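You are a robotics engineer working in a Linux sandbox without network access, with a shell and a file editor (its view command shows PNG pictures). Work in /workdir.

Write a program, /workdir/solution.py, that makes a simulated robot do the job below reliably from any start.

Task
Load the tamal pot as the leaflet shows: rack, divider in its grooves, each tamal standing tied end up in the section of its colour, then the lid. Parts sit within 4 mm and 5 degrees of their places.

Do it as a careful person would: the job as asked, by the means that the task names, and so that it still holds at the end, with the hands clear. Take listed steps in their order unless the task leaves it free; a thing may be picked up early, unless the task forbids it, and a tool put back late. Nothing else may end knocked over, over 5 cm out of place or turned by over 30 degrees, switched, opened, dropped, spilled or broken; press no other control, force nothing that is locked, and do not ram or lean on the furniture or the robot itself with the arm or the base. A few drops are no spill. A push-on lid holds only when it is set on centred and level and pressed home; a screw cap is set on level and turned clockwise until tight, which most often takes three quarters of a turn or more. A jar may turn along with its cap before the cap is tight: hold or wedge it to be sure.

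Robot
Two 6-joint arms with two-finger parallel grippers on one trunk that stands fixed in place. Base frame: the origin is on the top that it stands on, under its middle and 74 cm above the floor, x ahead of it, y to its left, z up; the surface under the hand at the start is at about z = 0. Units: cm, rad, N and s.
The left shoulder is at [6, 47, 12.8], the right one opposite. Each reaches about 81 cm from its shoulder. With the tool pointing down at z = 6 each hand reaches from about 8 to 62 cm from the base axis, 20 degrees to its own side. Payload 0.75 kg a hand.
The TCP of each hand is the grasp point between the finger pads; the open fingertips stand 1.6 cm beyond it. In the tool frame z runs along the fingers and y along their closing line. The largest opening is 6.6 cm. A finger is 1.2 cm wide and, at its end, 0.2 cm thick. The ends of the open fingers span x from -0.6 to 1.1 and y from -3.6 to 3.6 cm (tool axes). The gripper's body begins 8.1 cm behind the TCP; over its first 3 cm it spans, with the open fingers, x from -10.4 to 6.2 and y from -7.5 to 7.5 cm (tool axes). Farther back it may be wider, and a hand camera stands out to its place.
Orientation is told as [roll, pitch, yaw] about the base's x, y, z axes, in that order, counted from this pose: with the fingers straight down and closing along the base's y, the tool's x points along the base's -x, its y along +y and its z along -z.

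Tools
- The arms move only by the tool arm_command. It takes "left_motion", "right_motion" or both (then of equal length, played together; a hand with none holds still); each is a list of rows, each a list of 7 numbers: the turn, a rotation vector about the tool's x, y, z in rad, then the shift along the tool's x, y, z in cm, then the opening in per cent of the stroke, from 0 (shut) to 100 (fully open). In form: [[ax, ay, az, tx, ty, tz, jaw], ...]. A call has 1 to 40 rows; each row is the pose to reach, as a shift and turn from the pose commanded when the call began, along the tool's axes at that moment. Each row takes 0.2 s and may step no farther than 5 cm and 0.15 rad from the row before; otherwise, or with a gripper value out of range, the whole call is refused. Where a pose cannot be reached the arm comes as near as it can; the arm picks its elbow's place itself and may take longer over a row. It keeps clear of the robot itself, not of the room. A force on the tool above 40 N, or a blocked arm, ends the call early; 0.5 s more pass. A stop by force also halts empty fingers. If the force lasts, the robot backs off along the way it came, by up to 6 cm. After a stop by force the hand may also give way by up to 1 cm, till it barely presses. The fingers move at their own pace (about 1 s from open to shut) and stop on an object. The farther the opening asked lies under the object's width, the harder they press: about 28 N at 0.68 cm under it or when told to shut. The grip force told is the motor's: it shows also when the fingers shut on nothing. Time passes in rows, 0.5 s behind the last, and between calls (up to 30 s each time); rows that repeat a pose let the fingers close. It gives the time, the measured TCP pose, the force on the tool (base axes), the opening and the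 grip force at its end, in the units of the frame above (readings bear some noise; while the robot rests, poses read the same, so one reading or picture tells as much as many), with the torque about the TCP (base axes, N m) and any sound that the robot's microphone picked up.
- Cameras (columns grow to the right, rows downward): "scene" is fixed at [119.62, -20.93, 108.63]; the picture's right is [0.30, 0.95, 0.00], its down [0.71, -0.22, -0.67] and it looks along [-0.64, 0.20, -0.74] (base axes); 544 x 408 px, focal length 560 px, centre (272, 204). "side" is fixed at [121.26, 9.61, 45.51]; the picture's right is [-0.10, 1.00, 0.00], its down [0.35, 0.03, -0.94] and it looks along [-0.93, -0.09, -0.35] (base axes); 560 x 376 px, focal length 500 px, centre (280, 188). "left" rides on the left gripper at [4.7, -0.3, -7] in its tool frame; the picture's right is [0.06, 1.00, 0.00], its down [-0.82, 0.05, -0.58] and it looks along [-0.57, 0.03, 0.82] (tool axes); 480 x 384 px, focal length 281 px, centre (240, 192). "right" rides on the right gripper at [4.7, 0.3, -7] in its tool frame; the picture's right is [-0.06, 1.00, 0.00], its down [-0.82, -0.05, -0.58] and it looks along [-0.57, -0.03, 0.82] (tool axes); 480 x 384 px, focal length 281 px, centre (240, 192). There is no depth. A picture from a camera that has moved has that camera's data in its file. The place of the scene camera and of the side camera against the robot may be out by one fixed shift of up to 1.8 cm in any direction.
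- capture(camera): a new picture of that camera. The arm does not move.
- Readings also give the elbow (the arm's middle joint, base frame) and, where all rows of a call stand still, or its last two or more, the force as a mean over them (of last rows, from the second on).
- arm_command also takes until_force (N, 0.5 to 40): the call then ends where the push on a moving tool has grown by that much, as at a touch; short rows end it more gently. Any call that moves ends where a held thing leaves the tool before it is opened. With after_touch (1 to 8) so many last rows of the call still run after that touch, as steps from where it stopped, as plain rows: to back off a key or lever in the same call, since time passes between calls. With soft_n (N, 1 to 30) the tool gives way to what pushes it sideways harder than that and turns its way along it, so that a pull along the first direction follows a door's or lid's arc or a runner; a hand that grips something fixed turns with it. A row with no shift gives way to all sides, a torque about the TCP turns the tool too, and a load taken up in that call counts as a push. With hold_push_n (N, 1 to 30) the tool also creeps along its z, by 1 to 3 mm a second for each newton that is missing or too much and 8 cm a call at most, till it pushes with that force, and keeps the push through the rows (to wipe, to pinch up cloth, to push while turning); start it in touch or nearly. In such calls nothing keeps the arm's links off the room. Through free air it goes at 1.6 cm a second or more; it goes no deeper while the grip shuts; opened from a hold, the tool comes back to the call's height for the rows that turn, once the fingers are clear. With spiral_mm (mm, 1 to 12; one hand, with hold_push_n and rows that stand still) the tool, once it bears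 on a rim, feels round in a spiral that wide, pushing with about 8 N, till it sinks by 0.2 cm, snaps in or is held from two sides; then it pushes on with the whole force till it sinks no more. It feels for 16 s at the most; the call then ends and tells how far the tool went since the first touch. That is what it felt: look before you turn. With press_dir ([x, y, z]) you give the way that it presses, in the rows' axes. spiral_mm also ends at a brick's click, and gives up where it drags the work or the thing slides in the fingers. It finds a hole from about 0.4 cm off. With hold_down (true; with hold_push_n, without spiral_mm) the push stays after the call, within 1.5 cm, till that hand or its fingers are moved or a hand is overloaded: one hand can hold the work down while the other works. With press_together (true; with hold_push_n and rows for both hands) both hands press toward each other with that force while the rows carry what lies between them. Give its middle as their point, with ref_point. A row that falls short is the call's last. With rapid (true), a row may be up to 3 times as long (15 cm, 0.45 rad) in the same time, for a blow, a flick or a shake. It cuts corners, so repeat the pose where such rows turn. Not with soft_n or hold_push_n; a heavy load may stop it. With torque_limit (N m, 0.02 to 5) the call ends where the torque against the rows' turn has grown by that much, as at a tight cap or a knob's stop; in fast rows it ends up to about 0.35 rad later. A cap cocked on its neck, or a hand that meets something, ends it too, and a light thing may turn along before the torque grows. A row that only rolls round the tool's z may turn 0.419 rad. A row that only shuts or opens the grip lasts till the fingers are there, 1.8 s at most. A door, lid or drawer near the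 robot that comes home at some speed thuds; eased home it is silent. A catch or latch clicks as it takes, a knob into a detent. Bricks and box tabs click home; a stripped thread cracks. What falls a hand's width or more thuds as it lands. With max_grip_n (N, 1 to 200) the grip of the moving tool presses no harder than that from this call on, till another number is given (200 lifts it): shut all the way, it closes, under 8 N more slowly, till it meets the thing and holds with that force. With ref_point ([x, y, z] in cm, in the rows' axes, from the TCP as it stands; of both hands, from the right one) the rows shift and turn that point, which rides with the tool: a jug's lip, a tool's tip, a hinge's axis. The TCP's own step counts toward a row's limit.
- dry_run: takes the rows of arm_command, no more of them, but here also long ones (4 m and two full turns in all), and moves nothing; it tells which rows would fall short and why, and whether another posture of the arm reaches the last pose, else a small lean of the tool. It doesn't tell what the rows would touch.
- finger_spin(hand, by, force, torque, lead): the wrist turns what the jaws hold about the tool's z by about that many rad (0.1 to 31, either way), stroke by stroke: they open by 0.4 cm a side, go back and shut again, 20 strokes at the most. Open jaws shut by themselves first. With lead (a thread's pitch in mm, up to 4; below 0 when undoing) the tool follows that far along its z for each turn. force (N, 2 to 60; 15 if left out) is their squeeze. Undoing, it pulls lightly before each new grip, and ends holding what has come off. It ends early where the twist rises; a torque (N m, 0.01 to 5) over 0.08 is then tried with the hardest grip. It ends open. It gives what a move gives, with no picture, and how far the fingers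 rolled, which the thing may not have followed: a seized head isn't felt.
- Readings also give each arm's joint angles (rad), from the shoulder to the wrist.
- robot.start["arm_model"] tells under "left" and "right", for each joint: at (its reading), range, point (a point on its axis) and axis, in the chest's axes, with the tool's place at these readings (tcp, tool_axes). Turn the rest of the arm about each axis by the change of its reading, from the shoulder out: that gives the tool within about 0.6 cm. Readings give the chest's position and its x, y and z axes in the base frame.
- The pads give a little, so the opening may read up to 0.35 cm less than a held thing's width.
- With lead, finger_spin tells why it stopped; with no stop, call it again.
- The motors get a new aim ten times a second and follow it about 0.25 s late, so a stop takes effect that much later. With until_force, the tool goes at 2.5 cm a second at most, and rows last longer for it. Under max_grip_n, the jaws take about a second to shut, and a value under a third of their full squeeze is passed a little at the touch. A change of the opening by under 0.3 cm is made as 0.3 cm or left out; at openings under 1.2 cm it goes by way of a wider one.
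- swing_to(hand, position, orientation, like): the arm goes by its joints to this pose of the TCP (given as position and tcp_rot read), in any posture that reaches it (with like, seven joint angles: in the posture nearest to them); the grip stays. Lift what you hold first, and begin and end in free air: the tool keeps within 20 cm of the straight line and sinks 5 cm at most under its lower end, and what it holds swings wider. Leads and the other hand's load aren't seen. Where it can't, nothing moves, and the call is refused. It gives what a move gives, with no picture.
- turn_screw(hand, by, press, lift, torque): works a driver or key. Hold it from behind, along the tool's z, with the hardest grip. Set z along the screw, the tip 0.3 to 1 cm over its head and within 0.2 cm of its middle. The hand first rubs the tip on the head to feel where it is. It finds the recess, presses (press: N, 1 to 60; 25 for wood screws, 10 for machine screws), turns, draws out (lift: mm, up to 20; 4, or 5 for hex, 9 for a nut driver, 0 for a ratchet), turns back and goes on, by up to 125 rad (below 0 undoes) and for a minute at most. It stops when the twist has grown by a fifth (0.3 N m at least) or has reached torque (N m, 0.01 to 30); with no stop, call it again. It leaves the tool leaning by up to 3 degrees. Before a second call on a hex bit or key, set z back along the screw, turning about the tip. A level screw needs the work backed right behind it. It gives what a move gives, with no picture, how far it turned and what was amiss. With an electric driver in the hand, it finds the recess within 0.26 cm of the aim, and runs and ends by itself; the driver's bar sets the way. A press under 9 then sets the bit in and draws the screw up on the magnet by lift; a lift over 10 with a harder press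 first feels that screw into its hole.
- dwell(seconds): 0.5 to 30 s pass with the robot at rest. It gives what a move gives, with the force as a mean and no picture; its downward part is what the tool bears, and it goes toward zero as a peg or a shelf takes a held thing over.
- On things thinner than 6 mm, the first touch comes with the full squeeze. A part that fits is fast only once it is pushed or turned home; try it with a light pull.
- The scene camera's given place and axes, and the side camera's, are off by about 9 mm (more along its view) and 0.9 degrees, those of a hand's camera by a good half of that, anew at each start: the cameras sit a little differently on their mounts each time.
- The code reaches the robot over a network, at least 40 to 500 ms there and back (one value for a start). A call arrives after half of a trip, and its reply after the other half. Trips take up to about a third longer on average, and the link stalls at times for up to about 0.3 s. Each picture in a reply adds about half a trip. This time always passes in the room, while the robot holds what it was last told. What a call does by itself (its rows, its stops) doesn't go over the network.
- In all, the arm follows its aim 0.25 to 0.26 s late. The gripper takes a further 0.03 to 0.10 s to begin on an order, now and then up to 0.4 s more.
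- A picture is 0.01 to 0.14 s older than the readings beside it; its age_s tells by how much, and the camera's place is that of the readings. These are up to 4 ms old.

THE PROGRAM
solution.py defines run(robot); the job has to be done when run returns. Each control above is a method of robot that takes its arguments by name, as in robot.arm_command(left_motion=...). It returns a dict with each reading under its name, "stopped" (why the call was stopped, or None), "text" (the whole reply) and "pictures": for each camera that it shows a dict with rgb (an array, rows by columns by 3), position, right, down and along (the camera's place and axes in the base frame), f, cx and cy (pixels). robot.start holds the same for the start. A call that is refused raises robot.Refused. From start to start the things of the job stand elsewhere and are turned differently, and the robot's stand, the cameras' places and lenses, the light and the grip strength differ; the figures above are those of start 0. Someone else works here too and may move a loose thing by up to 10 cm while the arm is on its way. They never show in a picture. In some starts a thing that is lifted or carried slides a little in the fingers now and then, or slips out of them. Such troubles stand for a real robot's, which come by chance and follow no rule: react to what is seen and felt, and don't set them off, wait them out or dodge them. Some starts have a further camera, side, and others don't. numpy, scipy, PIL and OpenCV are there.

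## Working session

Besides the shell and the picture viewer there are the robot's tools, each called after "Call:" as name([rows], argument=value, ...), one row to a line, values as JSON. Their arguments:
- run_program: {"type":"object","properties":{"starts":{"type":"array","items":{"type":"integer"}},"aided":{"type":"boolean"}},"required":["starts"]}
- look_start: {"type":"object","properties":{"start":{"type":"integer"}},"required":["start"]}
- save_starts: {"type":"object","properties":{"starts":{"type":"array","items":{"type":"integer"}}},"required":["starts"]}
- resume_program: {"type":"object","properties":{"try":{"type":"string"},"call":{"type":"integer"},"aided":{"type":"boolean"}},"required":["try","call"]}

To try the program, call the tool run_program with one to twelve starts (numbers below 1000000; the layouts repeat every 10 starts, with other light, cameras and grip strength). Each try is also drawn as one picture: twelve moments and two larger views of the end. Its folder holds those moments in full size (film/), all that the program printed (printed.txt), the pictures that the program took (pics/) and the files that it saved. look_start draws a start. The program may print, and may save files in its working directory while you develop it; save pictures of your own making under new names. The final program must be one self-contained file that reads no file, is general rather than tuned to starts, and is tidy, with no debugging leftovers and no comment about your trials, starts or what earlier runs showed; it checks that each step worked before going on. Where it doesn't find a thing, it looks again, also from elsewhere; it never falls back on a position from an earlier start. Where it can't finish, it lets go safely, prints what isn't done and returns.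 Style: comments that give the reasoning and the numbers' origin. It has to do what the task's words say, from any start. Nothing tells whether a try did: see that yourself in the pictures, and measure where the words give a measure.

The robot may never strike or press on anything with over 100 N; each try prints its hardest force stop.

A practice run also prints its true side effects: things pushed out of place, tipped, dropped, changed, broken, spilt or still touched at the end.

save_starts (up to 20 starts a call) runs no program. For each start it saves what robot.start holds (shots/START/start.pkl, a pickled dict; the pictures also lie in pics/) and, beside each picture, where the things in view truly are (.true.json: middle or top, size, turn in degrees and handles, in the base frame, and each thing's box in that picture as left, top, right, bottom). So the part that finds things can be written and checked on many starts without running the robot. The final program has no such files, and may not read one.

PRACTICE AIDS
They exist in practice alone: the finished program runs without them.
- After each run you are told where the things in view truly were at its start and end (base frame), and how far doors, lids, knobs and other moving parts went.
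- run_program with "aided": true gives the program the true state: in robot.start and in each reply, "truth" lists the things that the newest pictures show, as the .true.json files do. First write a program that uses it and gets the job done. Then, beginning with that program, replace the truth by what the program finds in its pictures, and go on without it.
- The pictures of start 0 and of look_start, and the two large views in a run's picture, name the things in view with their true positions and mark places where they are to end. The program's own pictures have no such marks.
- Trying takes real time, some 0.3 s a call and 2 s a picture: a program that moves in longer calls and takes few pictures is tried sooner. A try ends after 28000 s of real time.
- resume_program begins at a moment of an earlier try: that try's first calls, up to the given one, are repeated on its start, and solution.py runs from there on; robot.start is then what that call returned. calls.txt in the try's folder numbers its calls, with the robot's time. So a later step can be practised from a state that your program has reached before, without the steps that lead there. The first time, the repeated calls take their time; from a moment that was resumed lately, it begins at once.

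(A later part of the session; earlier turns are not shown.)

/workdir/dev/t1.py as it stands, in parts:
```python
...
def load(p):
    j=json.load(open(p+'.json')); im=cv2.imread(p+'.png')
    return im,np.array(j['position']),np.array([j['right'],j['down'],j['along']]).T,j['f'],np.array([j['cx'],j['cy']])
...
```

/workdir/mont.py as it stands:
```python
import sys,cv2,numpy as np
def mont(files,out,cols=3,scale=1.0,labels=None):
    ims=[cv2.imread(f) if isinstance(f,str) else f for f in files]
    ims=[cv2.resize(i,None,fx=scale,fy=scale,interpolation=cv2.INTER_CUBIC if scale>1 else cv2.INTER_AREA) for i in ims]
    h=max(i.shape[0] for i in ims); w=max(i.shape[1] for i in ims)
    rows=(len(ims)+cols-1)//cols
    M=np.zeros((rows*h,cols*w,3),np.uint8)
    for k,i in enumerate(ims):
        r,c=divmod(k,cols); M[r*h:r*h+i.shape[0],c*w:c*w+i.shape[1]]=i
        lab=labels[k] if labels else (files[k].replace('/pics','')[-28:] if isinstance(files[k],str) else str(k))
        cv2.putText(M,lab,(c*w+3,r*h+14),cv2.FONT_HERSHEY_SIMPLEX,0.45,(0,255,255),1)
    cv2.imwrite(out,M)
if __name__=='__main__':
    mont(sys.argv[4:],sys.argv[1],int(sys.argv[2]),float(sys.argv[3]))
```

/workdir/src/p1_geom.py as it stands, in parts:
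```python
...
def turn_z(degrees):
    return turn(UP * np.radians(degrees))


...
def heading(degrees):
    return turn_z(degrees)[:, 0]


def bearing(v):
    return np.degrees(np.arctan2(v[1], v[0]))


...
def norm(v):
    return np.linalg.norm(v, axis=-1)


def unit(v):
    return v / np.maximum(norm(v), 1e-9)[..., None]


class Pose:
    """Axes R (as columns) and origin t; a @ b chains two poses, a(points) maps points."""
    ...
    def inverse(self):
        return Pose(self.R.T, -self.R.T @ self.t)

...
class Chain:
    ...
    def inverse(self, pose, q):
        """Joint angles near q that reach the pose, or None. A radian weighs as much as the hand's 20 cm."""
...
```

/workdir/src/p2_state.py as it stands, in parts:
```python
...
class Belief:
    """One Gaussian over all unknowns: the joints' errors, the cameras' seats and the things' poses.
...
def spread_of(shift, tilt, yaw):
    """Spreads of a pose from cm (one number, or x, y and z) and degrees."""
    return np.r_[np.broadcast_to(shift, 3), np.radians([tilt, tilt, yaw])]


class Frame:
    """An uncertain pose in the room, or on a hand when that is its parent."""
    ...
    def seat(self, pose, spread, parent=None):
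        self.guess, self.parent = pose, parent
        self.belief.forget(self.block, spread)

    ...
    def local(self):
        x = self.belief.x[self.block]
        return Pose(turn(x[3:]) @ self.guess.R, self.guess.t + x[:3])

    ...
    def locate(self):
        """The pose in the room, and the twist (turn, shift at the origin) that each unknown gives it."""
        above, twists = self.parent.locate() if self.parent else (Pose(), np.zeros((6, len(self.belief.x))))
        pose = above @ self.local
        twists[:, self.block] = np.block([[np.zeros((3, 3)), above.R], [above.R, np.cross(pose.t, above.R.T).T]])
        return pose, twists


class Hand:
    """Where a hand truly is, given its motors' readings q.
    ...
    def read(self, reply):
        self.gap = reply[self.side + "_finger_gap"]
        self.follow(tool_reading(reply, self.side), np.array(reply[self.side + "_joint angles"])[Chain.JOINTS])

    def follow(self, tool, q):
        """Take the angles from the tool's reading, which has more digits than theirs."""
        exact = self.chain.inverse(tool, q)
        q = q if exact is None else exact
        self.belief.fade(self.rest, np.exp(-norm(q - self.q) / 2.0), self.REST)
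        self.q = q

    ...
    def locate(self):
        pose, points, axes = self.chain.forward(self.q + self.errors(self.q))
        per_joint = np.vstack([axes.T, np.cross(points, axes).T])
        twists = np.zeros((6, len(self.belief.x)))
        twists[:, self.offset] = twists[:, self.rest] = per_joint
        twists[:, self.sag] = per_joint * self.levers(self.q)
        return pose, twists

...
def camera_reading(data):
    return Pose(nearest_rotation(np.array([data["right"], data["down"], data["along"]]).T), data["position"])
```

View /workdir/tmp/m.png

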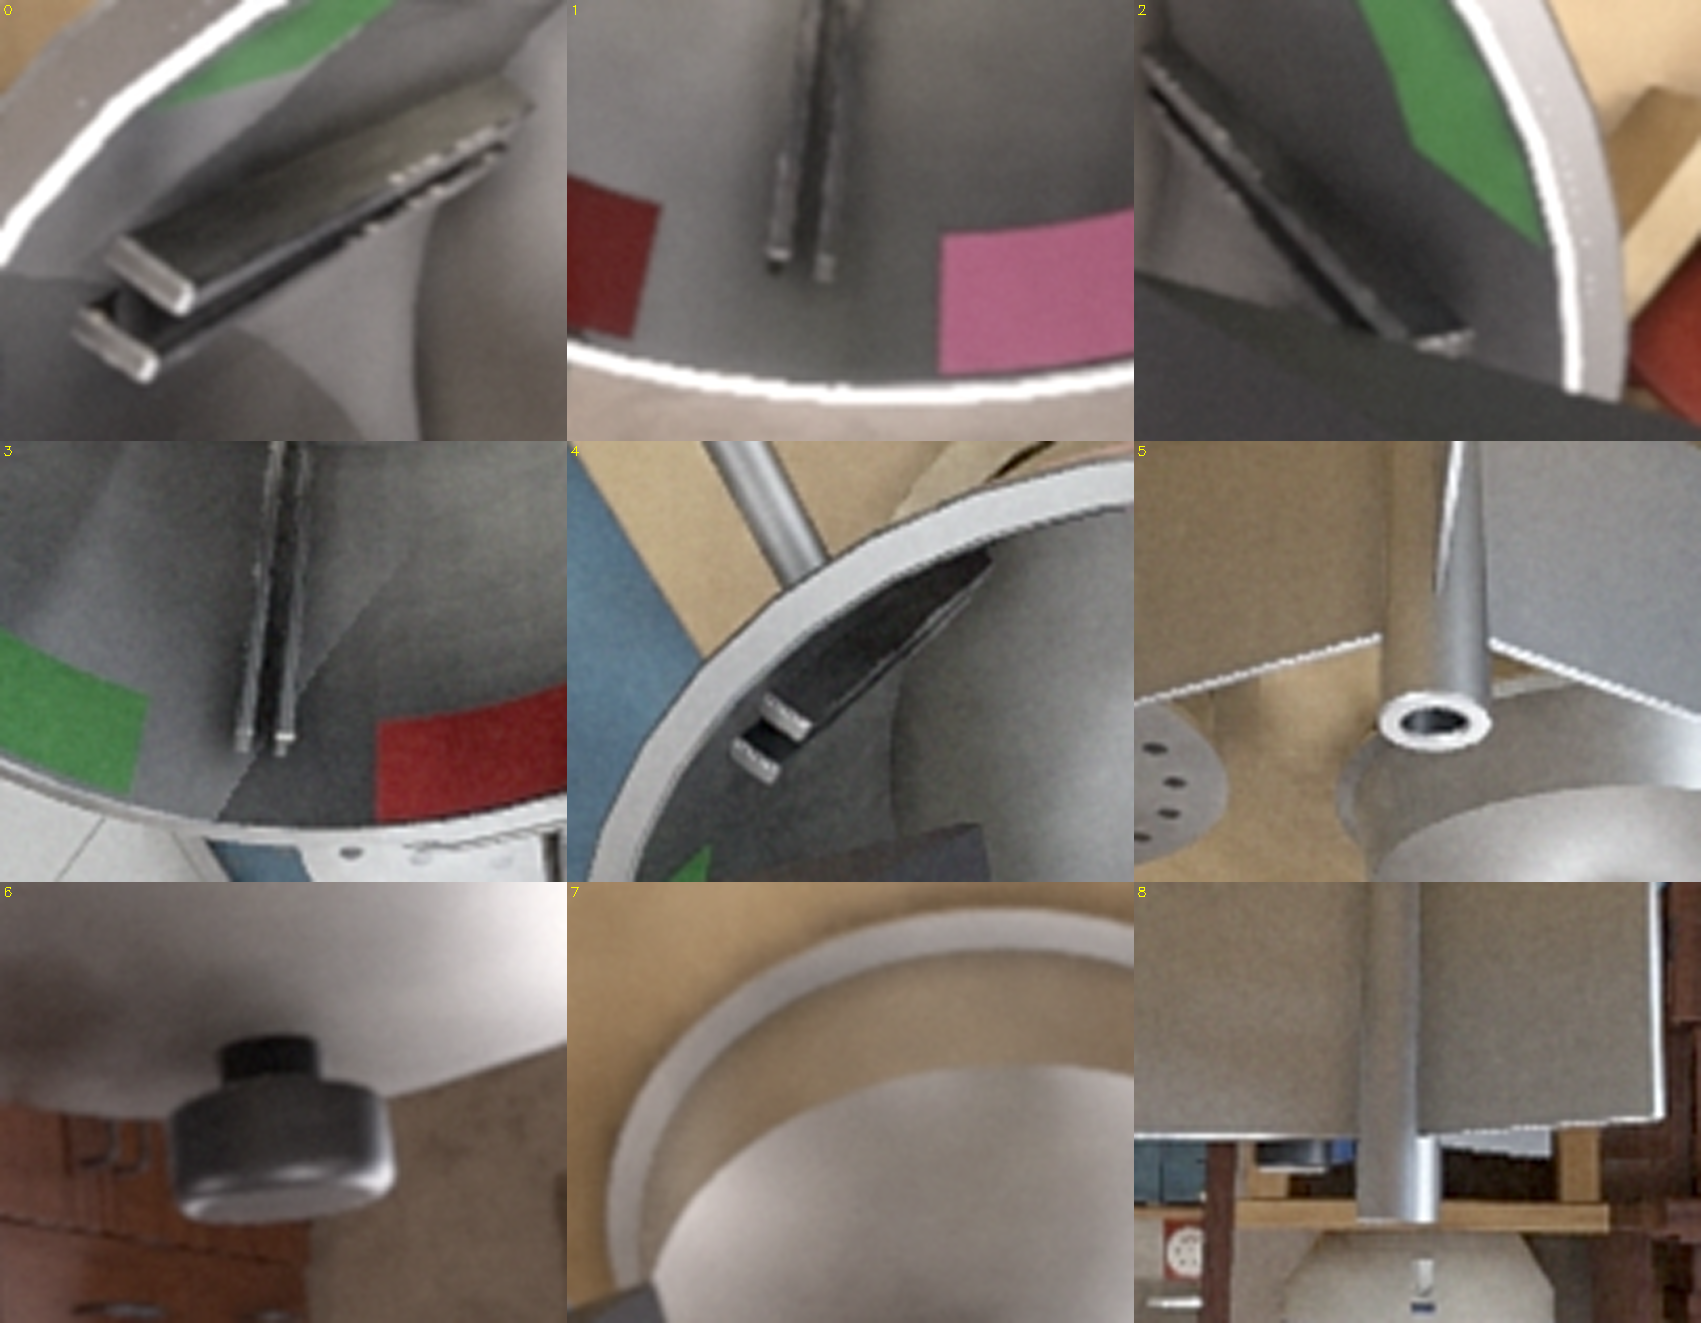

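```bash
cd /workdir/src; cat > p3_shapes.py <<'E'


# ---------------------------------------------------------------- the things' shapes

# How a piece of outline shows. For the steps, "inside" is the side away from its outward vector.
ANY, DARK, BRIGHT, REDDISH, GREENISH, COOL, LINE, DOT = range(8)
COLOURS = ("green", "red", "pink")          # the leaflet's order; also anticlockwise round the pot


class Outline:
    """Points of a thing's outline with their tangent, outward vector, kind and the curve they belong to."""

    def __init__(self, curves):
        self.points, self.tangents, self.outward = (
            np.vstack([np.broadcast_to(c[k], c[0].shape) for c in curves]) for k in range(3))
        self.kind = np.concatenate([np.full(len(c[0]), c[3]) for c in curves])
        self.curve = np.concatenate([np.full(len(c[0]), i) for i, c in enumerate(curves)])

    def keep(self, mask):
        for name, value in vars(self).items():
            setattr(self, name, value[mask])
        return self


def ring(radius, z, angles):
    a = np.radians(angles)
    return np.c_[radius * np.cos(a), radius * np.sin(a), np.full(len(a), z)]


def arc(radius, z, count, out, up, kind, start=0.0, end=360.0):
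    """A level arc; its outward vector has the parts out (radial) and up."""
    angles = start + (end - start) * (np.arange(count) + 0.5) / count
    return ring(radius, z, angles), ring(1, 0, angles + 90), ring(out, up, angles), kind


def stroke(a, b, count, outward, kind):
    a, b = np.array(a, float), np.array(b, float)
    return a + (b - a) * (np.arange(count)[:, None] + 0.5) / count, b - a, np.array(outward, float), kind


def dots(points):
    return np.array(points, float), np.array([1.0, 0, 0]), np.array([0, 1.0, 0]), DOT


def flanks(eye, radius, low, high, count, kind):
    """The two sides of an upright cylinder, as seen from the eye."""
    half = np.degrees(np.arccos(min(1.0, radius / norm(eye[:2]))))
    sides = [heading(bearing(eye) + sign * half) for sign in (-1, 1)]
    return [stroke(radius * s + low * UP, radius * s + high * UP, count, s, kind) for s in sides]


def facing(eye, radius):
    """The span of bearings in which the outer side of an upright cylinder faces the eye."""
    half = np.degrees(np.arccos(min(1.0, radius / norm(eye[:2]))))
    return bearing(eye) - half, bearing(eye) + half


class Thing:
    """A thing of known shape. Its origin is the middle of its foot.

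    Its dimensions were measured once from hand-camera pictures; where it stands is never assumed.
    TUBES (radius, bottom, top), DISCS (radius, height) and PLATES (bearing, length, height) lie
    just inside its surface and tell what it hides from view.
    """
    TUBES = DISCS = PLATES = ()
    SYMMETRY = 0.0          # the turn after which it looks the same; 0 for a round thing

    def __init__(self, name):
        self.name, self.frame = name, None

    @property
    def pose(self):
        return self.frame.pose

    def hides(self, eye, points):
        ray = points - eye
        hidden = np.zeros(len(points), bool)

        def cut(s):
            s = np.nan_to_num(s, nan=-1.0, posinf=-1.0, neginf=-1.0)
            return (s > 0) & ((1 - s) * norm(ray) > 0.3), eye + s[:, None] * ray

        with np.errstate(divide="ignore", invalid="ignore"):
            for radius, low, high in self.TUBES:
                a, b = np.sum(ray[:, :2] ** 2, axis=1), ray[:, :2] @ eye[:2]
                root = np.sqrt(b ** 2 - a * (eye[:2] @ eye[:2] - radius ** 2))
                for s in ((-b - root) / a, (-b + root) / a):
                    before, at = cut(s)
                    hidden |= before & (at[:, 2] > low) & (at[:, 2] < high)
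            for radius, z in self.DISCS:
                before, at = cut((z - eye[2]) / ray[:, 2])
                hidden |= before & (norm(at[:, :2]) < radius)
            for angle, length, high in self.PLATES:
                along, across = heading(angle), heading(angle + 90)
                before, at = cut(-(eye @ across) / (ray @ across))
                hidden |= before & (at @ along > 0) & (at @ along < length) & (at[:, 2] > 0) & (at[:, 2] < high)
        return hidden


class Pot(Thing):
    """x points to the middle of the green band; the grooves lie midway between the bands."""
    SYMMETRY = 360.0
    HEIGHT, INNER, BEAD, BEAD_Z = 11.5, 8.4, 8.85, 11.35
    BAND_R, BAND_LOW, BAND_HIGH, BAND_HALF = 8.38, 9.4, 11.4, 45.0
    FLOOR = 0.3
    TUBES = ((8.55, 0.0, 11.5),)

    def outline(self, eye):
        curves = [arc(self.BEAD, self.BEAD_Z, 60, 1, 0, ANY)]
        for k, colour in enumerate(COLOURS):
            kind = GREENISH if colour == "green" else REDDISH
            start, end = 120 * k - self.BAND_HALF, 120 * k + self.BAND_HALF
            curves += [arc(self.BAND_R, self.BAND_HIGH, 18, 0, 1, kind, start, end),
                       arc(self.BAND_R, self.BAND_LOW, 18, 0, -1, kind, start, end)]
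            for angle, side in ((start, -90), (end, 90)):
                at = self.BAND_R * heading(angle)
                curves.append(stroke(at + (self.BAND_LOW + 0.3) * UP, at + (self.BAND_HIGH - 0.3) * UP, 4,
                                     heading(angle + side), kind))
        outline = Outline(curves)
        # A band shows only from well inside its wall's plane.
        square_on = np.sum(unit(eye - outline.points) * -unit(outline.points * [1, 1, 0]), axis=1) > 0.15
        return outline.keep(square_on | (outline.curve == 0))


class Rack(Thing):
    SYMMETRY = 60.0
    DECK, RADIUS, POST, HEIGHT = 3.0, 7.7, 0.3, 12.5
    HOLES = (2.15, 4.13, 6.12)      # rings of 6, 12 and 18
    TUBES, DISCS = ((0.4, 3.0, 12.5),), ((7.6, 2.95),)

    def outline(self, eye):
        holes = [ring(r, self.DECK, np.arange(0, 360, 60 / (k + 1))) for k, r in enumerate(self.HOLES)]
        return Outline([dots(np.vstack(holes)), arc(self.RADIUS, self.DECK, 30, 1, 0, ANY)]
                       + flanks(eye, self.POST, 6.0, self.HEIGHT - 0.5, 6, ANY))


class Divider(Thing):
    """x runs along a vane."""
    SYMMETRY = 120.0
    LENGTH, VANE, HUB, HEIGHT = 8.3, 7.2, 0.75, 9.2
    TUBES, PLATES = ((0.7, 0.0, 9.15),), tuple((a, 8.2, 7.1) for a in (0, 120, 240))

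    def outline(self, eye):
        curves = [dots([self.HEIGHT * UP]), arc(self.HUB, self.HEIGHT, 10, 1, 0, BRIGHT)]
        curves += flanks(eye, self.HUB, self.VANE + 0.2, self.HEIGHT - 0.3, 3, ANY)
        for angle in (0, 120, 240):
            way, across = heading(angle), heading(angle + 90)
            face = 0.1 * across * np.sign(eye @ across)
            tip = self.LENGTH * way
            curves += [stroke(1.2 * way + self.VANE * UP, tip + self.VANE * UP, 12, across, LINE),
                       stroke(tip + 0.3 * UP, tip + (self.VANE - 0.3) * UP, 8, way, ANY),
                       stroke(way + face, tip + face, 8, -UP, ANY)]
        return Outline(curves)


class Lid(Thing):
    FLANGE, FLANGE_Z, FOOT, SHOULDER, SHOULDER_Z = 8.9, 0.9, 8.3, 7.7, 4.0
    KNOB, KNOB_LOW, HEIGHT = 1.5, 6.1, 7.5
    TUBES, DISCS = ((8.0, 0.9, 2.5), (7.6, 2.5, 4.0), (1.4, 6.2, 7.4)), ((7.6, 3.95), (4.0, 5.0), (1.3, 7.4))

    def outline(self, eye):
        near = facing(eye, self.KNOB)
        return Outline([arc(self.FLANGE, self.FLANGE_Z, 48, 1, 0, ANY),
                        arc(self.FOOT, self.FLANGE_Z, 48, 1, 0, ANY),
                        arc(self.SHOULDER, self.SHOULDER_Z, 48, 1, 0, ANY),
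                        arc(self.KNOB, self.KNOB_LOW, 8, 1, -1, DARK, *near),
                        arc(self.KNOB, self.HEIGHT, 10, 1, 1, DARK, near[1], near[0] + 360)]
                       + flanks(eye, self.KNOB, self.KNOB_LOW + 0.2, self.HEIGHT - 0.2, 3, DARK))


class Fingers(Thing):
    """The fingers' outline in the tool's frame: the hand camera's yardstick for its own seat."""
    # Corners of the finger at +y, with y from its gripping face: the tip's two ends, then points up
    # the edge on the camera's side and up the far edge.
    TIP_NEAR, TIP_FAR, EDGE_NEAR, EDGE_FAR = (0.96, 0.0, 1.5), (-0.02, 0.0, 1.5), (1.61, 1.55, -1.5), (-1.62, 0.44, -2.9)
    TIP_THICK = 0.17

    def __init__(self, hand):
        super().__init__("fingers")
        self.frame = hand

    def corners(self, points, side):
        return (np.array(points, float) + [0, self.frame.gap / 2, 0]) * [1, side, 1]

    def outline(self, eye):
        curves = []
        for side in (-1, 1):
            near, far, up_near, up_far = self.corners([self.TIP_NEAR, self.TIP_FAR, self.EDGE_NEAR, self.EDGE_FAR], side)
            curves += [stroke(near + [0, side * self.TIP_THICK, 0], up_near, 14, (1, 0, 1), DARK),
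                       stroke(near, far, 5, (0, -side, 0), DARK), stroke(far, up_far, 14, (0, -side, 0), DARK)]
        return Outline(curves)

    def solids(self):
        """Convex pieces that cover what the camera sees of the fingers."""
        blade = [self.TIP_NEAR, self.TIP_FAR, (0.96, 0.2, 1.5), (2.1, 2.7, -3.6), (2.1, 0.5, -3.6),
                 (-3.6, 0.9, -8.0), (-3.6, 6.0, -8.0), (0.0, 6.0, -6.0)]
        knuckle = [(x, y, z) for x, z in ((2.75, -3.3), (3.1, -4.6), (0.0, -7.5)) for y in (0.55, 4.0)]
        return [self.corners(piece, side) for piece in (blade, knuckle) for side in (-1, 1)]
E
cat > p4_sight.py <<'E'


# ---------------------------------------------------------------- pictures

def sample(image, at):
    """Bilinear samples at pixel places (..., n, 2)."""
    at = np.asarray(at, np.float32)
    flat = at.reshape(-1, at.shape[-2], 2)
    values = cv2.remap(image, flat[..., 0], flat[..., 1], cv2.INTER_LINEAR, borderMode=cv2.BORDER_REPLICATE)
    return values.reshape(*at.shape[:-1], -1)


def blur(image, sigma):
    return cv2.GaussianBlur(image, (0, 0), sigma)


def step_strength(slope, kind):
    """How much a slope of (grey, blush, warmth) along the outward normal looks like that kind of step."""
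    if kind == ANY:
        return norm(slope)
    channel, sign = {DARK: (0, 1), BRIGHT: (0, -1), REDDISH: (1, -1), GREENISH: (1, 1), COOL: (2, 1)}[kind]
    return sign * slope[..., channel]


class Picture:
    # Grey; blush, which is about zero on steel and on wood whatever the light's cast, above zero on
    # red and pink and below on green; and warmth, which tells wood from steel.
    CHANNELS = np.array([[0.33, 0.34, 0.33], [0.85, -1.35, 0.5], [0.7, 0.0, -0.7]], np.float32)
    FAINT = 0.008       # the least slope per pixel that is not grain, with mid grey at 0.5

    def __init__(self, data, camera, fingers=None):
        self.camera, self.fingers = camera, fingers
        self.f, self.centre = data["f"], np.array([data["cx"], data["cy"]]) - 0.5
        self.rgb = data["rgb"].astype(np.float32) / 255
        self.size = np.array(self.rgb.shape[1::-1])
        self.channels = blur(self.rgb @ self.CHANNELS.T, 0.6) * np.float32(0.75 / np.percentile(self.rgb, 90))
        self.maps = {}

    def pixels(self, seen):
        """Pixel places of points in the camera's own frame."""
        return self.f * seen[..., :2] / np.maximum(seen[..., 2:], 0.3) + self.centre

    def project(self, points):
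        return self.pixels(self.camera.pose.inverse()(points))

    def clear(self, at, margin=4):
        """Which pixel places lie in the picture and off the fingers."""
        inside = np.all((at > margin) & (at < self.size - 1 - margin), axis=-1)
        if self.fingers is None:
            return inside
        mask = np.zeros(self.size[::-1], np.uint8)
        for solid in self.fingers.solids():
            hull = cv2.convexHull(self.pixels(self.camera.local.inverse()(solid)).astype(np.int32))
            cv2.fillConvexPoly(mask, hull, 1)
        mask = cv2.dilate(mask, np.ones((2 * margin + 1,) * 2, np.uint8))
        column, row = np.moveaxis(np.clip(at, 0, self.size - 1).astype(int), -1, 0)
        return inside & (mask[row, column] == 0)

    def darkness(self, radius):
        """How much darker each pixel is than all that surrounds it at a little over that radius."""
        size = 2 * int(np.ceil(1.3 * radius + 1.5)) + 1
        if ("dark", size) not in self.maps:
            grey = blur(self.channels[..., 0], max(0.5, 0.3 * radius))
            around = cv2.morphologyEx(grey, cv2.MORPH_CLOSE, cv2.getStructuringElement(cv2.MORPH_ELLIPSE, (size, size)))
            self.maps["dark", size] = 1 - grey / (around + 1e-3)
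        return self.maps["dark", size]

    def likeness(self, kind, direction, slack):
        """From 0 to 1: an outline of that kind, with its normal in that sixteenth, passes within slack pixels."""
        if (kind, direction, slack) not in self.maps:
            if "slopes" not in self.maps:
                soft = blur(self.channels, 0.7)
                self.maps["slopes"] = [cv2.Sobel(soft, -1, *d, scale=0.125) for d in ((1, 0), (0, 1))]
            c, s = heading(direction * 22.5)[:2].astype(np.float32)
            dx, dy = self.maps["slopes"]
            if kind == DOT:
                match = np.clip(self.darkness(direction) / 0.3, 0, 1)
            elif kind == LINE:
                grey = self.channels[..., 0]
                sides = [cv2.warpAffine(grey, np.float32([[1, 0, k * c], [0, 1, k * s]]), self.size) for k in (-2.5, 2.5)]
                ends = [cv2.warpAffine(grey, np.float32([[1, 0, -k * s], [0, 1, k * c]]), self.size) for k in (-1.5, 1.5)]
                match = np.clip((np.minimum(*ends) - np.maximum(*sides)) / 0.05, 0, 1)
            else:
                across, along = step_strength(c * dx + s * dy, kind), step_strength(c * dy - s * dx, kind)
                match = np.maximum(across, 0) ** 2 / (across ** 2 + 6 * along ** 2 + (1.5 * self.FAINT) ** 2)
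            self.maps[kind, direction, slack] = cv2.dilate(match, np.ones((2 * slack + 1,) * 2, np.uint8))
        return self.maps[kind, direction, slack]

    def find_edges(self, at, normals, kinds, reach):
        """For each place, the offset along its normal to the best edge of its kind, and that edge's strength."""
        offsets = np.arange(-reach - 2.5, reach + 2.6, 0.5)
        line = at[:, None] + offsets[None, :, None] * normals[:, None]
        beside = normals[:, None, ::-1] * [1, -1]
        profile = sum(sample(self.channels, line + k * beside) for k in (-1.5, 0, 1.5)) / 3
        slope = (profile[:, 7:-3] - profile[:, 3:-7]) / 2
        strength = np.zeros(slope.shape[:2])
        for kind in set(kinds):
            if kind == LINE:
                grey = profile[kinds == kind, :, 0]
                middle, left, right = grey[:, 5:-5], grey[:, :-10], grey[:, 10:]
                strength[kinds == kind] = (middle - (left + right) / 2) / 2 * (middle > np.maximum(left, right))
            else:
                strength[kinds == kind] = step_strength(slope[kinds == kind], kind)
        offsets = offsets[6:-6]
        before, peak, after = strength[:, :-2], strength[:, 1:-1], strength[:, 2:]
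        # Of several edges, a nearer one may be fainter.
        merit = np.where((peak >= before) & (peak > after), peak, 0) * np.exp(-(offsets / reach) ** 2)
        best = np.arange(len(at)), merit.argmax(axis=1)
        between = 0.25 * (before[best] - after[best]) / np.minimum(before[best] - 2 * peak[best] + after[best], -1e-9)
        return offsets[best[1]] + between, np.where(merit[best] > 0, peak[best], 0)

    def find_dots(self, at, radius):
        """The middle of the dark spot at each place, and how dark it is."""
        darkness = self.darkness(np.median(radius))
        steps = np.linspace(-1, 1, 11)
        disc = np.array([p for p in itertools.product(steps, steps) if np.hypot(*p) <= 1])
        window = disc * (1.2 * radius + 2)[:, None, None]
        for _ in range(4):
            values = sample(darkness, at[:, None] + window)[..., 0]
            depth = values.max(axis=1)
            weight = np.maximum(values - 0.35 * depth[:, None], 0) + 1e-9
            at = at + np.einsum("nk,nkc->nc", weight, window) / weight.sum(axis=1)[:, None]
        return at, depth


class Sight:
    """Finds things in pictures by their outlines, and feeds what it measures to the belief."""
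    HOLE = 0.35         # radius of the rack's holes, and about that of the hub's bore

    def __init__(self, belief):
        self.belief, self.things = belief, []

    def visible(self, picture, thing, pose):
        """The part of the thing's outline, at that pose, which nothing known hides."""
        eye = picture.camera.pose.t
        outline = thing.outline(pose.inverse()(eye))
        hidden = thing.hides(pose.inverse()(eye), outline.points)
        for other in self.things:
            if other is not thing:
                into = other.pose.inverse()
                hidden |= other.hides(into(eye), into(pose(outline.points)))
        return outline.keep(~hidden)

    @staticmethod
    def drawn(picture, outline, pose):
        """The outline's pixel places, outward normals and depths."""
        seen = picture.camera.pose.inverse() @ pose
        points = seen(outline.points)
        at = picture.pixels(points)
        along = unit(picture.pixels(seen(outline.points + 0.01 * unit(outline.tangents))) - at)
        normals = along[:, ::-1] * [1, -1]
        outward = picture.pixels(seen(outline.points + 0.01 * outline.outward)) - at
        return at, normals * np.where(np.sum(normals * outward, axis=1) < 0, -1, 1)[:, None], points[:, 2]

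    def scores(self, picture, thing, pose, shifts, slack):
        """How well the outline matches at each shift of that pose, from 0 to 1."""
        outline = self.visible(picture, thing, pose)
        _, normals, depth = self.drawn(picture, outline, pose)
        at = picture.project(pose(outline.points)[:, None] + shifts)
        clear = np.ones(at.shape[:2], bool) if thing is picture.fingers else picture.clear(at)
        column, row = np.moveaxis(np.clip(np.rint(at), 0, picture.size - 1).astype(int), -1, 0)
        directions = np.rint(np.degrees(np.arctan2(normals[:, 1], normals[:, 0])) / 22.5).astype(int)
        total = np.zeros(len(shifts))
        for i, kind in enumerate(outline.kind):
            if kind == DOT:
                direction = int(np.clip(np.rint(self.HOLE * picture.f / max(depth[i], 1)), 1, 12))
            else:
                direction = directions[i] % (8 if kind in (ANY, LINE) else 16)
            total += picture.likeness(kind, direction, slack)[row[i], column[i]] * clear[i]
        # A few points that match by chance must not beat a whole outline.
        return total / (clear.sum(axis=0) + 0.15 * len(outline.points) + 8)

    def search(self, picture, thing, pose, reach, swing=0.0):
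        """The best match within reach (cm) and swing (degrees) of a standing pose: (score, pose)."""
        per_pixel = norm(pose.t - picture.camera.pose.t) / picture.f
        while True:
            slack = int(np.clip(np.ceil(reach / per_pixel / 30), 1, 4))
            step = 1.5 * slack * per_pixel
            count = np.ceil(reach / step)
            line = np.arange(-count, count + 1) * step
            shifts = np.array([(x, y, 0) for x in line for y in line if np.hypot(x, y) <= reach + step])
            turn_step = np.degrees(step / 6)
            yaws = np.linspace(-swing, swing, 2 * int(np.ceil(swing / max(turn_step, swing / 15, 1e-6))) + 1)
            poses = [Pose(turn_z(yaw) @ pose.R, pose.t) for yaw in yaws]
            table = np.array([self.scores(picture, thing, p, shifts, slack) for p in poses])
            # Slack makes the top flat; its middle is the answer.
            i, j = np.unravel_index(table.argmax(), table.shape)
            near = (table > 0.97 * table[i, j]) & (norm(shifts - shifts[j]) < 2.5 * step) \
                & (np.abs(np.arange(len(yaws)) - i) <= 2)[:, None]
            rows, columns = np.nonzero(near)
            pose = Pose(turn_z(yaws[rows].mean()) @ pose.R, pose.t + shifts[columns].mean(axis=0))
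            if slack == 1 and swing <= 15 * turn_step:
                return table[i, j], pose
            reach, swing = 3 * step, min(swing, 3 * max(turn_step, swing / 15))

    def measure(self, picture, thing, pose, reach):
        """Pair outline points with what is found within reach (pixels) of them."""
        outline = self.visible(picture, thing, pose)
        at, _, depth = self.drawn(picture, outline, pose)
        if thing is picture.fingers:
            outline.keep(np.all((at > 4) & (at < picture.size - 5), axis=1))
        else:
            outline.keep(picture.clear(at) & (depth > 1))
        at, normals, depth = self.drawn(picture, outline, pose)
        edge, dot = outline.kind != DOT, outline.kind == DOT
        found, good = at.copy(), np.zeros(len(at), bool)
        if edge.any():
            offset, strength = picture.find_edges(at[edge], normals[edge], outline.kind[edge], reach)
            found[edge] += offset[:, None] * normals[edge]
            good[edge] = strength > picture.FAINT
        if dot.any():
            found[dot], darkness = picture.find_dots(at[dot], self.HOLE * picture.f / depth[dot])
            good[dot] = darkness > 0.15
        # A dot is measured twice, along both axes of the picture.
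        rows = np.r_[np.flatnonzero(good), np.flatnonzero(good & dot)]
        normals[dot] = [1, 0]
        normals = normals[rows]
        normals[good.sum():] = [0, 1]
        return dict(thing=thing, points=outline.points[rows], found=found[rows], normals=normals,
                    curve=outline.curve[rows], dot=dot[rows], expected=len(at) + dot.sum())

    def misses(self, picture, pairs):
        """The pixel misses of the pairs, and how each unknown would shrink them."""
        camera, camera_twists = picture.camera.locate()
        pose, twists = pairs["thing"].frame.locate()
        points = pose(pairs["points"])
        seen = camera.inverse()(points)
        normals = pairs["normals"]
        miss = np.sum((pairs["found"] - picture.pixels(seen)) * normals, axis=1)
        way = np.c_[normals, -np.sum(normals * seen[:, :2], axis=1) / seen[:, 2]] * picture.f / seen[:, 2:]
        way = way @ camera.R.T
        return miss, np.c_[np.cross(points, way), way] @ (twists - camera_twists)

    def fit(self, picture, guesses):
        """Update the belief from the outlines of things near the guessed poses. Gives each one's matched share."""
        belief = self.belief
        prior, certainty = belief.x.copy(), np.linalg.inv(belief.P)
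        for reach, tolerance in ((5.0, 4.0), (3.0, 1.5), (2.0, 1.0)):
            measured = [self.measure(picture, thing, pose, reach) for thing, pose in guesses.items()]
            for iteration in range(4):
                A, b = certainty.copy(), certainty @ (prior - belief.x)
                for pairs in measured:
                    miss, J = self.misses(picture, pairs)
                    # The guess may lie far from the belief, so at first no pair counts as an outlier.
                    trust = np.ones(len(miss)) if reach == 5.0 and iteration == 0 else 1 / (1 + (miss / tolerance) ** 2) ** 2
                    weight = trust / np.where(pairs["dot"], 0.4, 0.6) ** 2
                    A += J.T @ (weight[:, None] * J)
                    b += J.T @ (weight * miss)
                    # Blur shifts a whole edge alike, by some 0.4 pixels: many points on it don't average that out.
                    for curve in set(pairs["curve"][~pairs["dot"]]):
                        w = weight * (pairs["curve"] == curve)
                        common = 1 / (w.sum() + 1 / 0.4 ** 2)
                        A -= common * np.outer(w @ J, w @ J)
                        b -= common * (w @ J) * (w @ miss)
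                belief.x += np.linalg.solve(A, b)
            guesses = {thing: thing.pose for thing in guesses}
        belief.P = np.linalg.inv(A)
        self.surprise = np.sqrt((belief.x - prior) @ certainty @ (belief.x - prior))
        return {p["thing"]: np.sum(np.abs(self.misses(picture, p)[0]) < 1.2) / (p["expected"] + 4) for p in measured}
E
cd ../dev; cat > lib.py <<'E'
import glob as _g,sys,pickle,json,time
sys.path.insert(0,'/workdir')
from mont import mont
exec(compile(''.join(open(f).read() for f in sorted(_g.glob('/workdir/src/p[1-9]*.py'))),'src','exec'))
np.set_printoptions(precision=2,suppress=True,linewidth=170)
def caps(run):
    D=pickle.load(open(f'/workdir/runs/{run}/log.pkl','rb')); out=[]; last=D['start']
    for e in D['log']:
        if e['kind']=='go': last=e['r']
        else: out.append((e['tag'],e['side'],e['r']['pictures'][e['side']],last))
    return D,out
COL=[(0,255,255),(0,0,255),(255,255,0),(0,255,0),(255,0,255),(255,128,0),(0,128,255),(0,0,255)]
def overlay(S,pic,things,scale=2,poses=None,crop=None):
    im=cv2.resize((pic.rgb[...,::-1]**0.85*255).astype(np.uint8),None,fx=scale,fy=scale,interpolation=cv2.INTER_CUBIC)
    for i,t in enumerate(things):
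        pose=poses[i] if poses else t.pose
        o=S.visible(pic,t,pose); at,n,d=S.drawn(pic,o,pose); cl=pic.clear(at)|(t is pic.fingers)
        for a,b,k,c in zip(at,n,o.kind,cl):
            if not np.all(np.abs(a)<2000): continue
            p=(a+.5)*scale-.5
            cv2.line(im,tuple(np.int32(p*16)),tuple(np.int32((p+(0 if k>=LINE else 3)*b)*16)),COL[k] if c else (128,128,128),2 if k>=LINE else 1,cv2.LINE_AA,4)
    return im
E
cat > t8.py <<'E'
from lib import *
D,C=caps('004_start4')
B=Belief(); H={s:Hand(B,D['start'],s) for s in('left','right')}; F={s:Fingers(H[s]) for s in H}; S=Sight(B)
for s,x in(('right',[.44,.29,-.55]),('left',[.18,.1,-.47])): B.x[H[s].camera.block][:3]=x
pot,rack,div,lid=Pot('pot'),Rack('rack'),Divider('div'),Lid('lid')
for t,xy,yaw in((pot,(27.95,-1.1),225),(rack,(42.8,-18),135),(div,(50.74,1.18),105),(lid,(62.8,-16.8),0)):
    t.frame=Frame(B,Pose(turn_z(yaw),(*xy,1.2)),spread_of([.05,.05,.01],.01,.1)); S.things.append(t)
ims=[];labs=[]
for tag,side,data,last in C:
    h=H[side]; h.read(last); h.follow(camera_reading(data)@h.mount.inverse(),h.q)
    pic=Picture(data,h.camera,F[side]); t0=time.time()
    t={'rac':rack,'ste':rack,'pot':pot,'div':div,'lid':lid}.get(tag[:3])
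    if t is None: continue
    sc,pose=S.search(pic,t,t.pose,3,5 if t.SYMMETRY else 0); t1=time.time()
    if t in(rack,pot): r=S.fit(pic,{t:pose}); print(tag,'%.2f'%sc,pose.t-t.pose.t,'%.2f'%r[t],'surprise %.1f'%S.surprise,'%.2f %.2f'%(t1-t0,time.time()-t1))
    else: print(tag,'%.2f'%sc,pose.t-t.pose.t)
    if tag in('rack1','lid0','lid2','div0','pot5','pot7','div4','div5','rack12'): ims.append(overlay(S,pic,S.things,1.3)); labs.append(tag)
mont(ims,'../tmp/m.png',3,1,labs)
for s,h in H.items(): print(s,np.degrees(B.x[h.offset]),np.degrees(B.x[h.sag])*10,B.x[h.camera.block])
E
python3 t8.py
```

```text
rack0 0.71 [-0.43 -1.56 -0.  ] 0.95 surprise 1.7 0.28 0.03
rack1 0.74 [0.03 0.05 0.  ] 0.95 surprise 0.7 0.25 0.03
rack2 0.74 [ 0.16 -0.06 -0.  ] 0.95 surprise 1.5 0.24 0.03
rack3 0.74 [-0.38 -0.09  0.  ] 0.94 surprise 1.6 0.22 0.02
rack4 0.74 [0.07 0.06 0.  ] 0.95 surprise 0.5 0.25 0.02
rack5 0.74 [ 0.04  0.16 -0.  ] 0.96 surprise 0.8 0.20 0.02
rack6 0.75 [ 0.09 -0.29 -0.  ] 0.96 surprise 1.0 0.21 0.03
rack7 0.74 [ 0.13 -0.04 -0.  ] 0.92 surprise 1.1 0.25 0.03
rack9 0.75 [-0.11 -0.03 -0.  ] 0.95 surprise 0.4 0.26 0.03
rack10 0.73 [0.03 0.06 0.  ] 0.94 surprise 0.4 0.25 0.02
rack11 0.74 [ 0.17 -0.   -0.  ] 0.96 surprise 1.0 0.20 0.03
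rack12 0.75 [ 0.08  0.01 -0.  ] 0.95 surprise 1.1 0.19 0.02
rack13 0.74 [-0.05  0.01  0.  ] 0.96 surprise 0.5 0.23 0.03
step3 0.74 [0.01 0.02 0.  ] 0.93 surprise 0.4 0.22 0.02
step5 0.74 [-0.    0.02  0.  ] 0.95 surprise 0.4 0.22 0.03
step7 0.74 [ 0.02  0.02 -0.  ] 0.96 surprise 0.3 0.23 0.03
step10 0.74 [ 0.    0.02 -0.  ] 0.96 surprise 0.8 0.24 0.03
step12 0.74 [0.06 0.02 0.  ] 0.96 surprise 0.7 0.23 0.03
lid0 0.71 [0.41 0.36 0.  ]
lid1 0.62 [0.37 0.43 0.  ]
lid2 0.54 [0.67 0.62 0.  ]
div0 0.67 [0.17 0.51 0.  ]
pot0 0.72 [ 0.28 -0.07 -0.  ] 0.74 surprise 1.7 0.26 0.03
pot1 0.70 [-0.02 -0.02 -0.  ] 0.70 surprise 1.5 0.31 0.03
pot2 0.69 [ 0.06 -0.03 -0.  ] 0.74 surprise 1.2 0.33 0.03
pot3 0.70 [0.16 0.04 0.  ] 0.72 surprise 0.9 0.34 0.03
pot4 0.70 [-0.09 -0.05 -0.  ] 0.74 surprise 1.2 0.36 0.03
pot5 0.62 [-0.09  0.14 -0.  ] 0.60 surprise 1.2 0.40 0.03
pot6 0.70 [-0.9 -0.8 -0. ] 0.68 surprise 1.9 0.31 0.03
pot7 0.69 [ 0.23  0.36 -0.  ] 0.68 surprise 4.9 0.32 0.03
pot8 0.70 [-0.26 -0.24  0.  ] 0.71 surprise 2.1 0.33 0.03
pot9 0.69 [0.37 0.19 0.  ] 0.71 surprise 1.7 0.33 0.03
div1 0.58 [ 0.24 -0.16  0.  ]
div2 0.59 [0.18 0.05 0.  ]
div3 0.49 [-0.04  0.21  0.  ]
div4 0.66 [0.2  0.13 0.  ]
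div5 0.40 [ 0.17 -0.23  0.  ]
left [ 0.42 -0.27  0.31 -2.17 -0.12  0.71] [ 0.    0.06  0.03 -0.   -0.04  0.  ] [ 0.24  0.31 -0.29  0.   -0.01 -0.  ]
right [-0.1  -2.17  1.08  2.   -2.    1.77] [ 0.    0.22 -0.08  0.02  0.6   0.  ] [ 0.26  0.33 -0.08  0.   -0.    0.  ]
```

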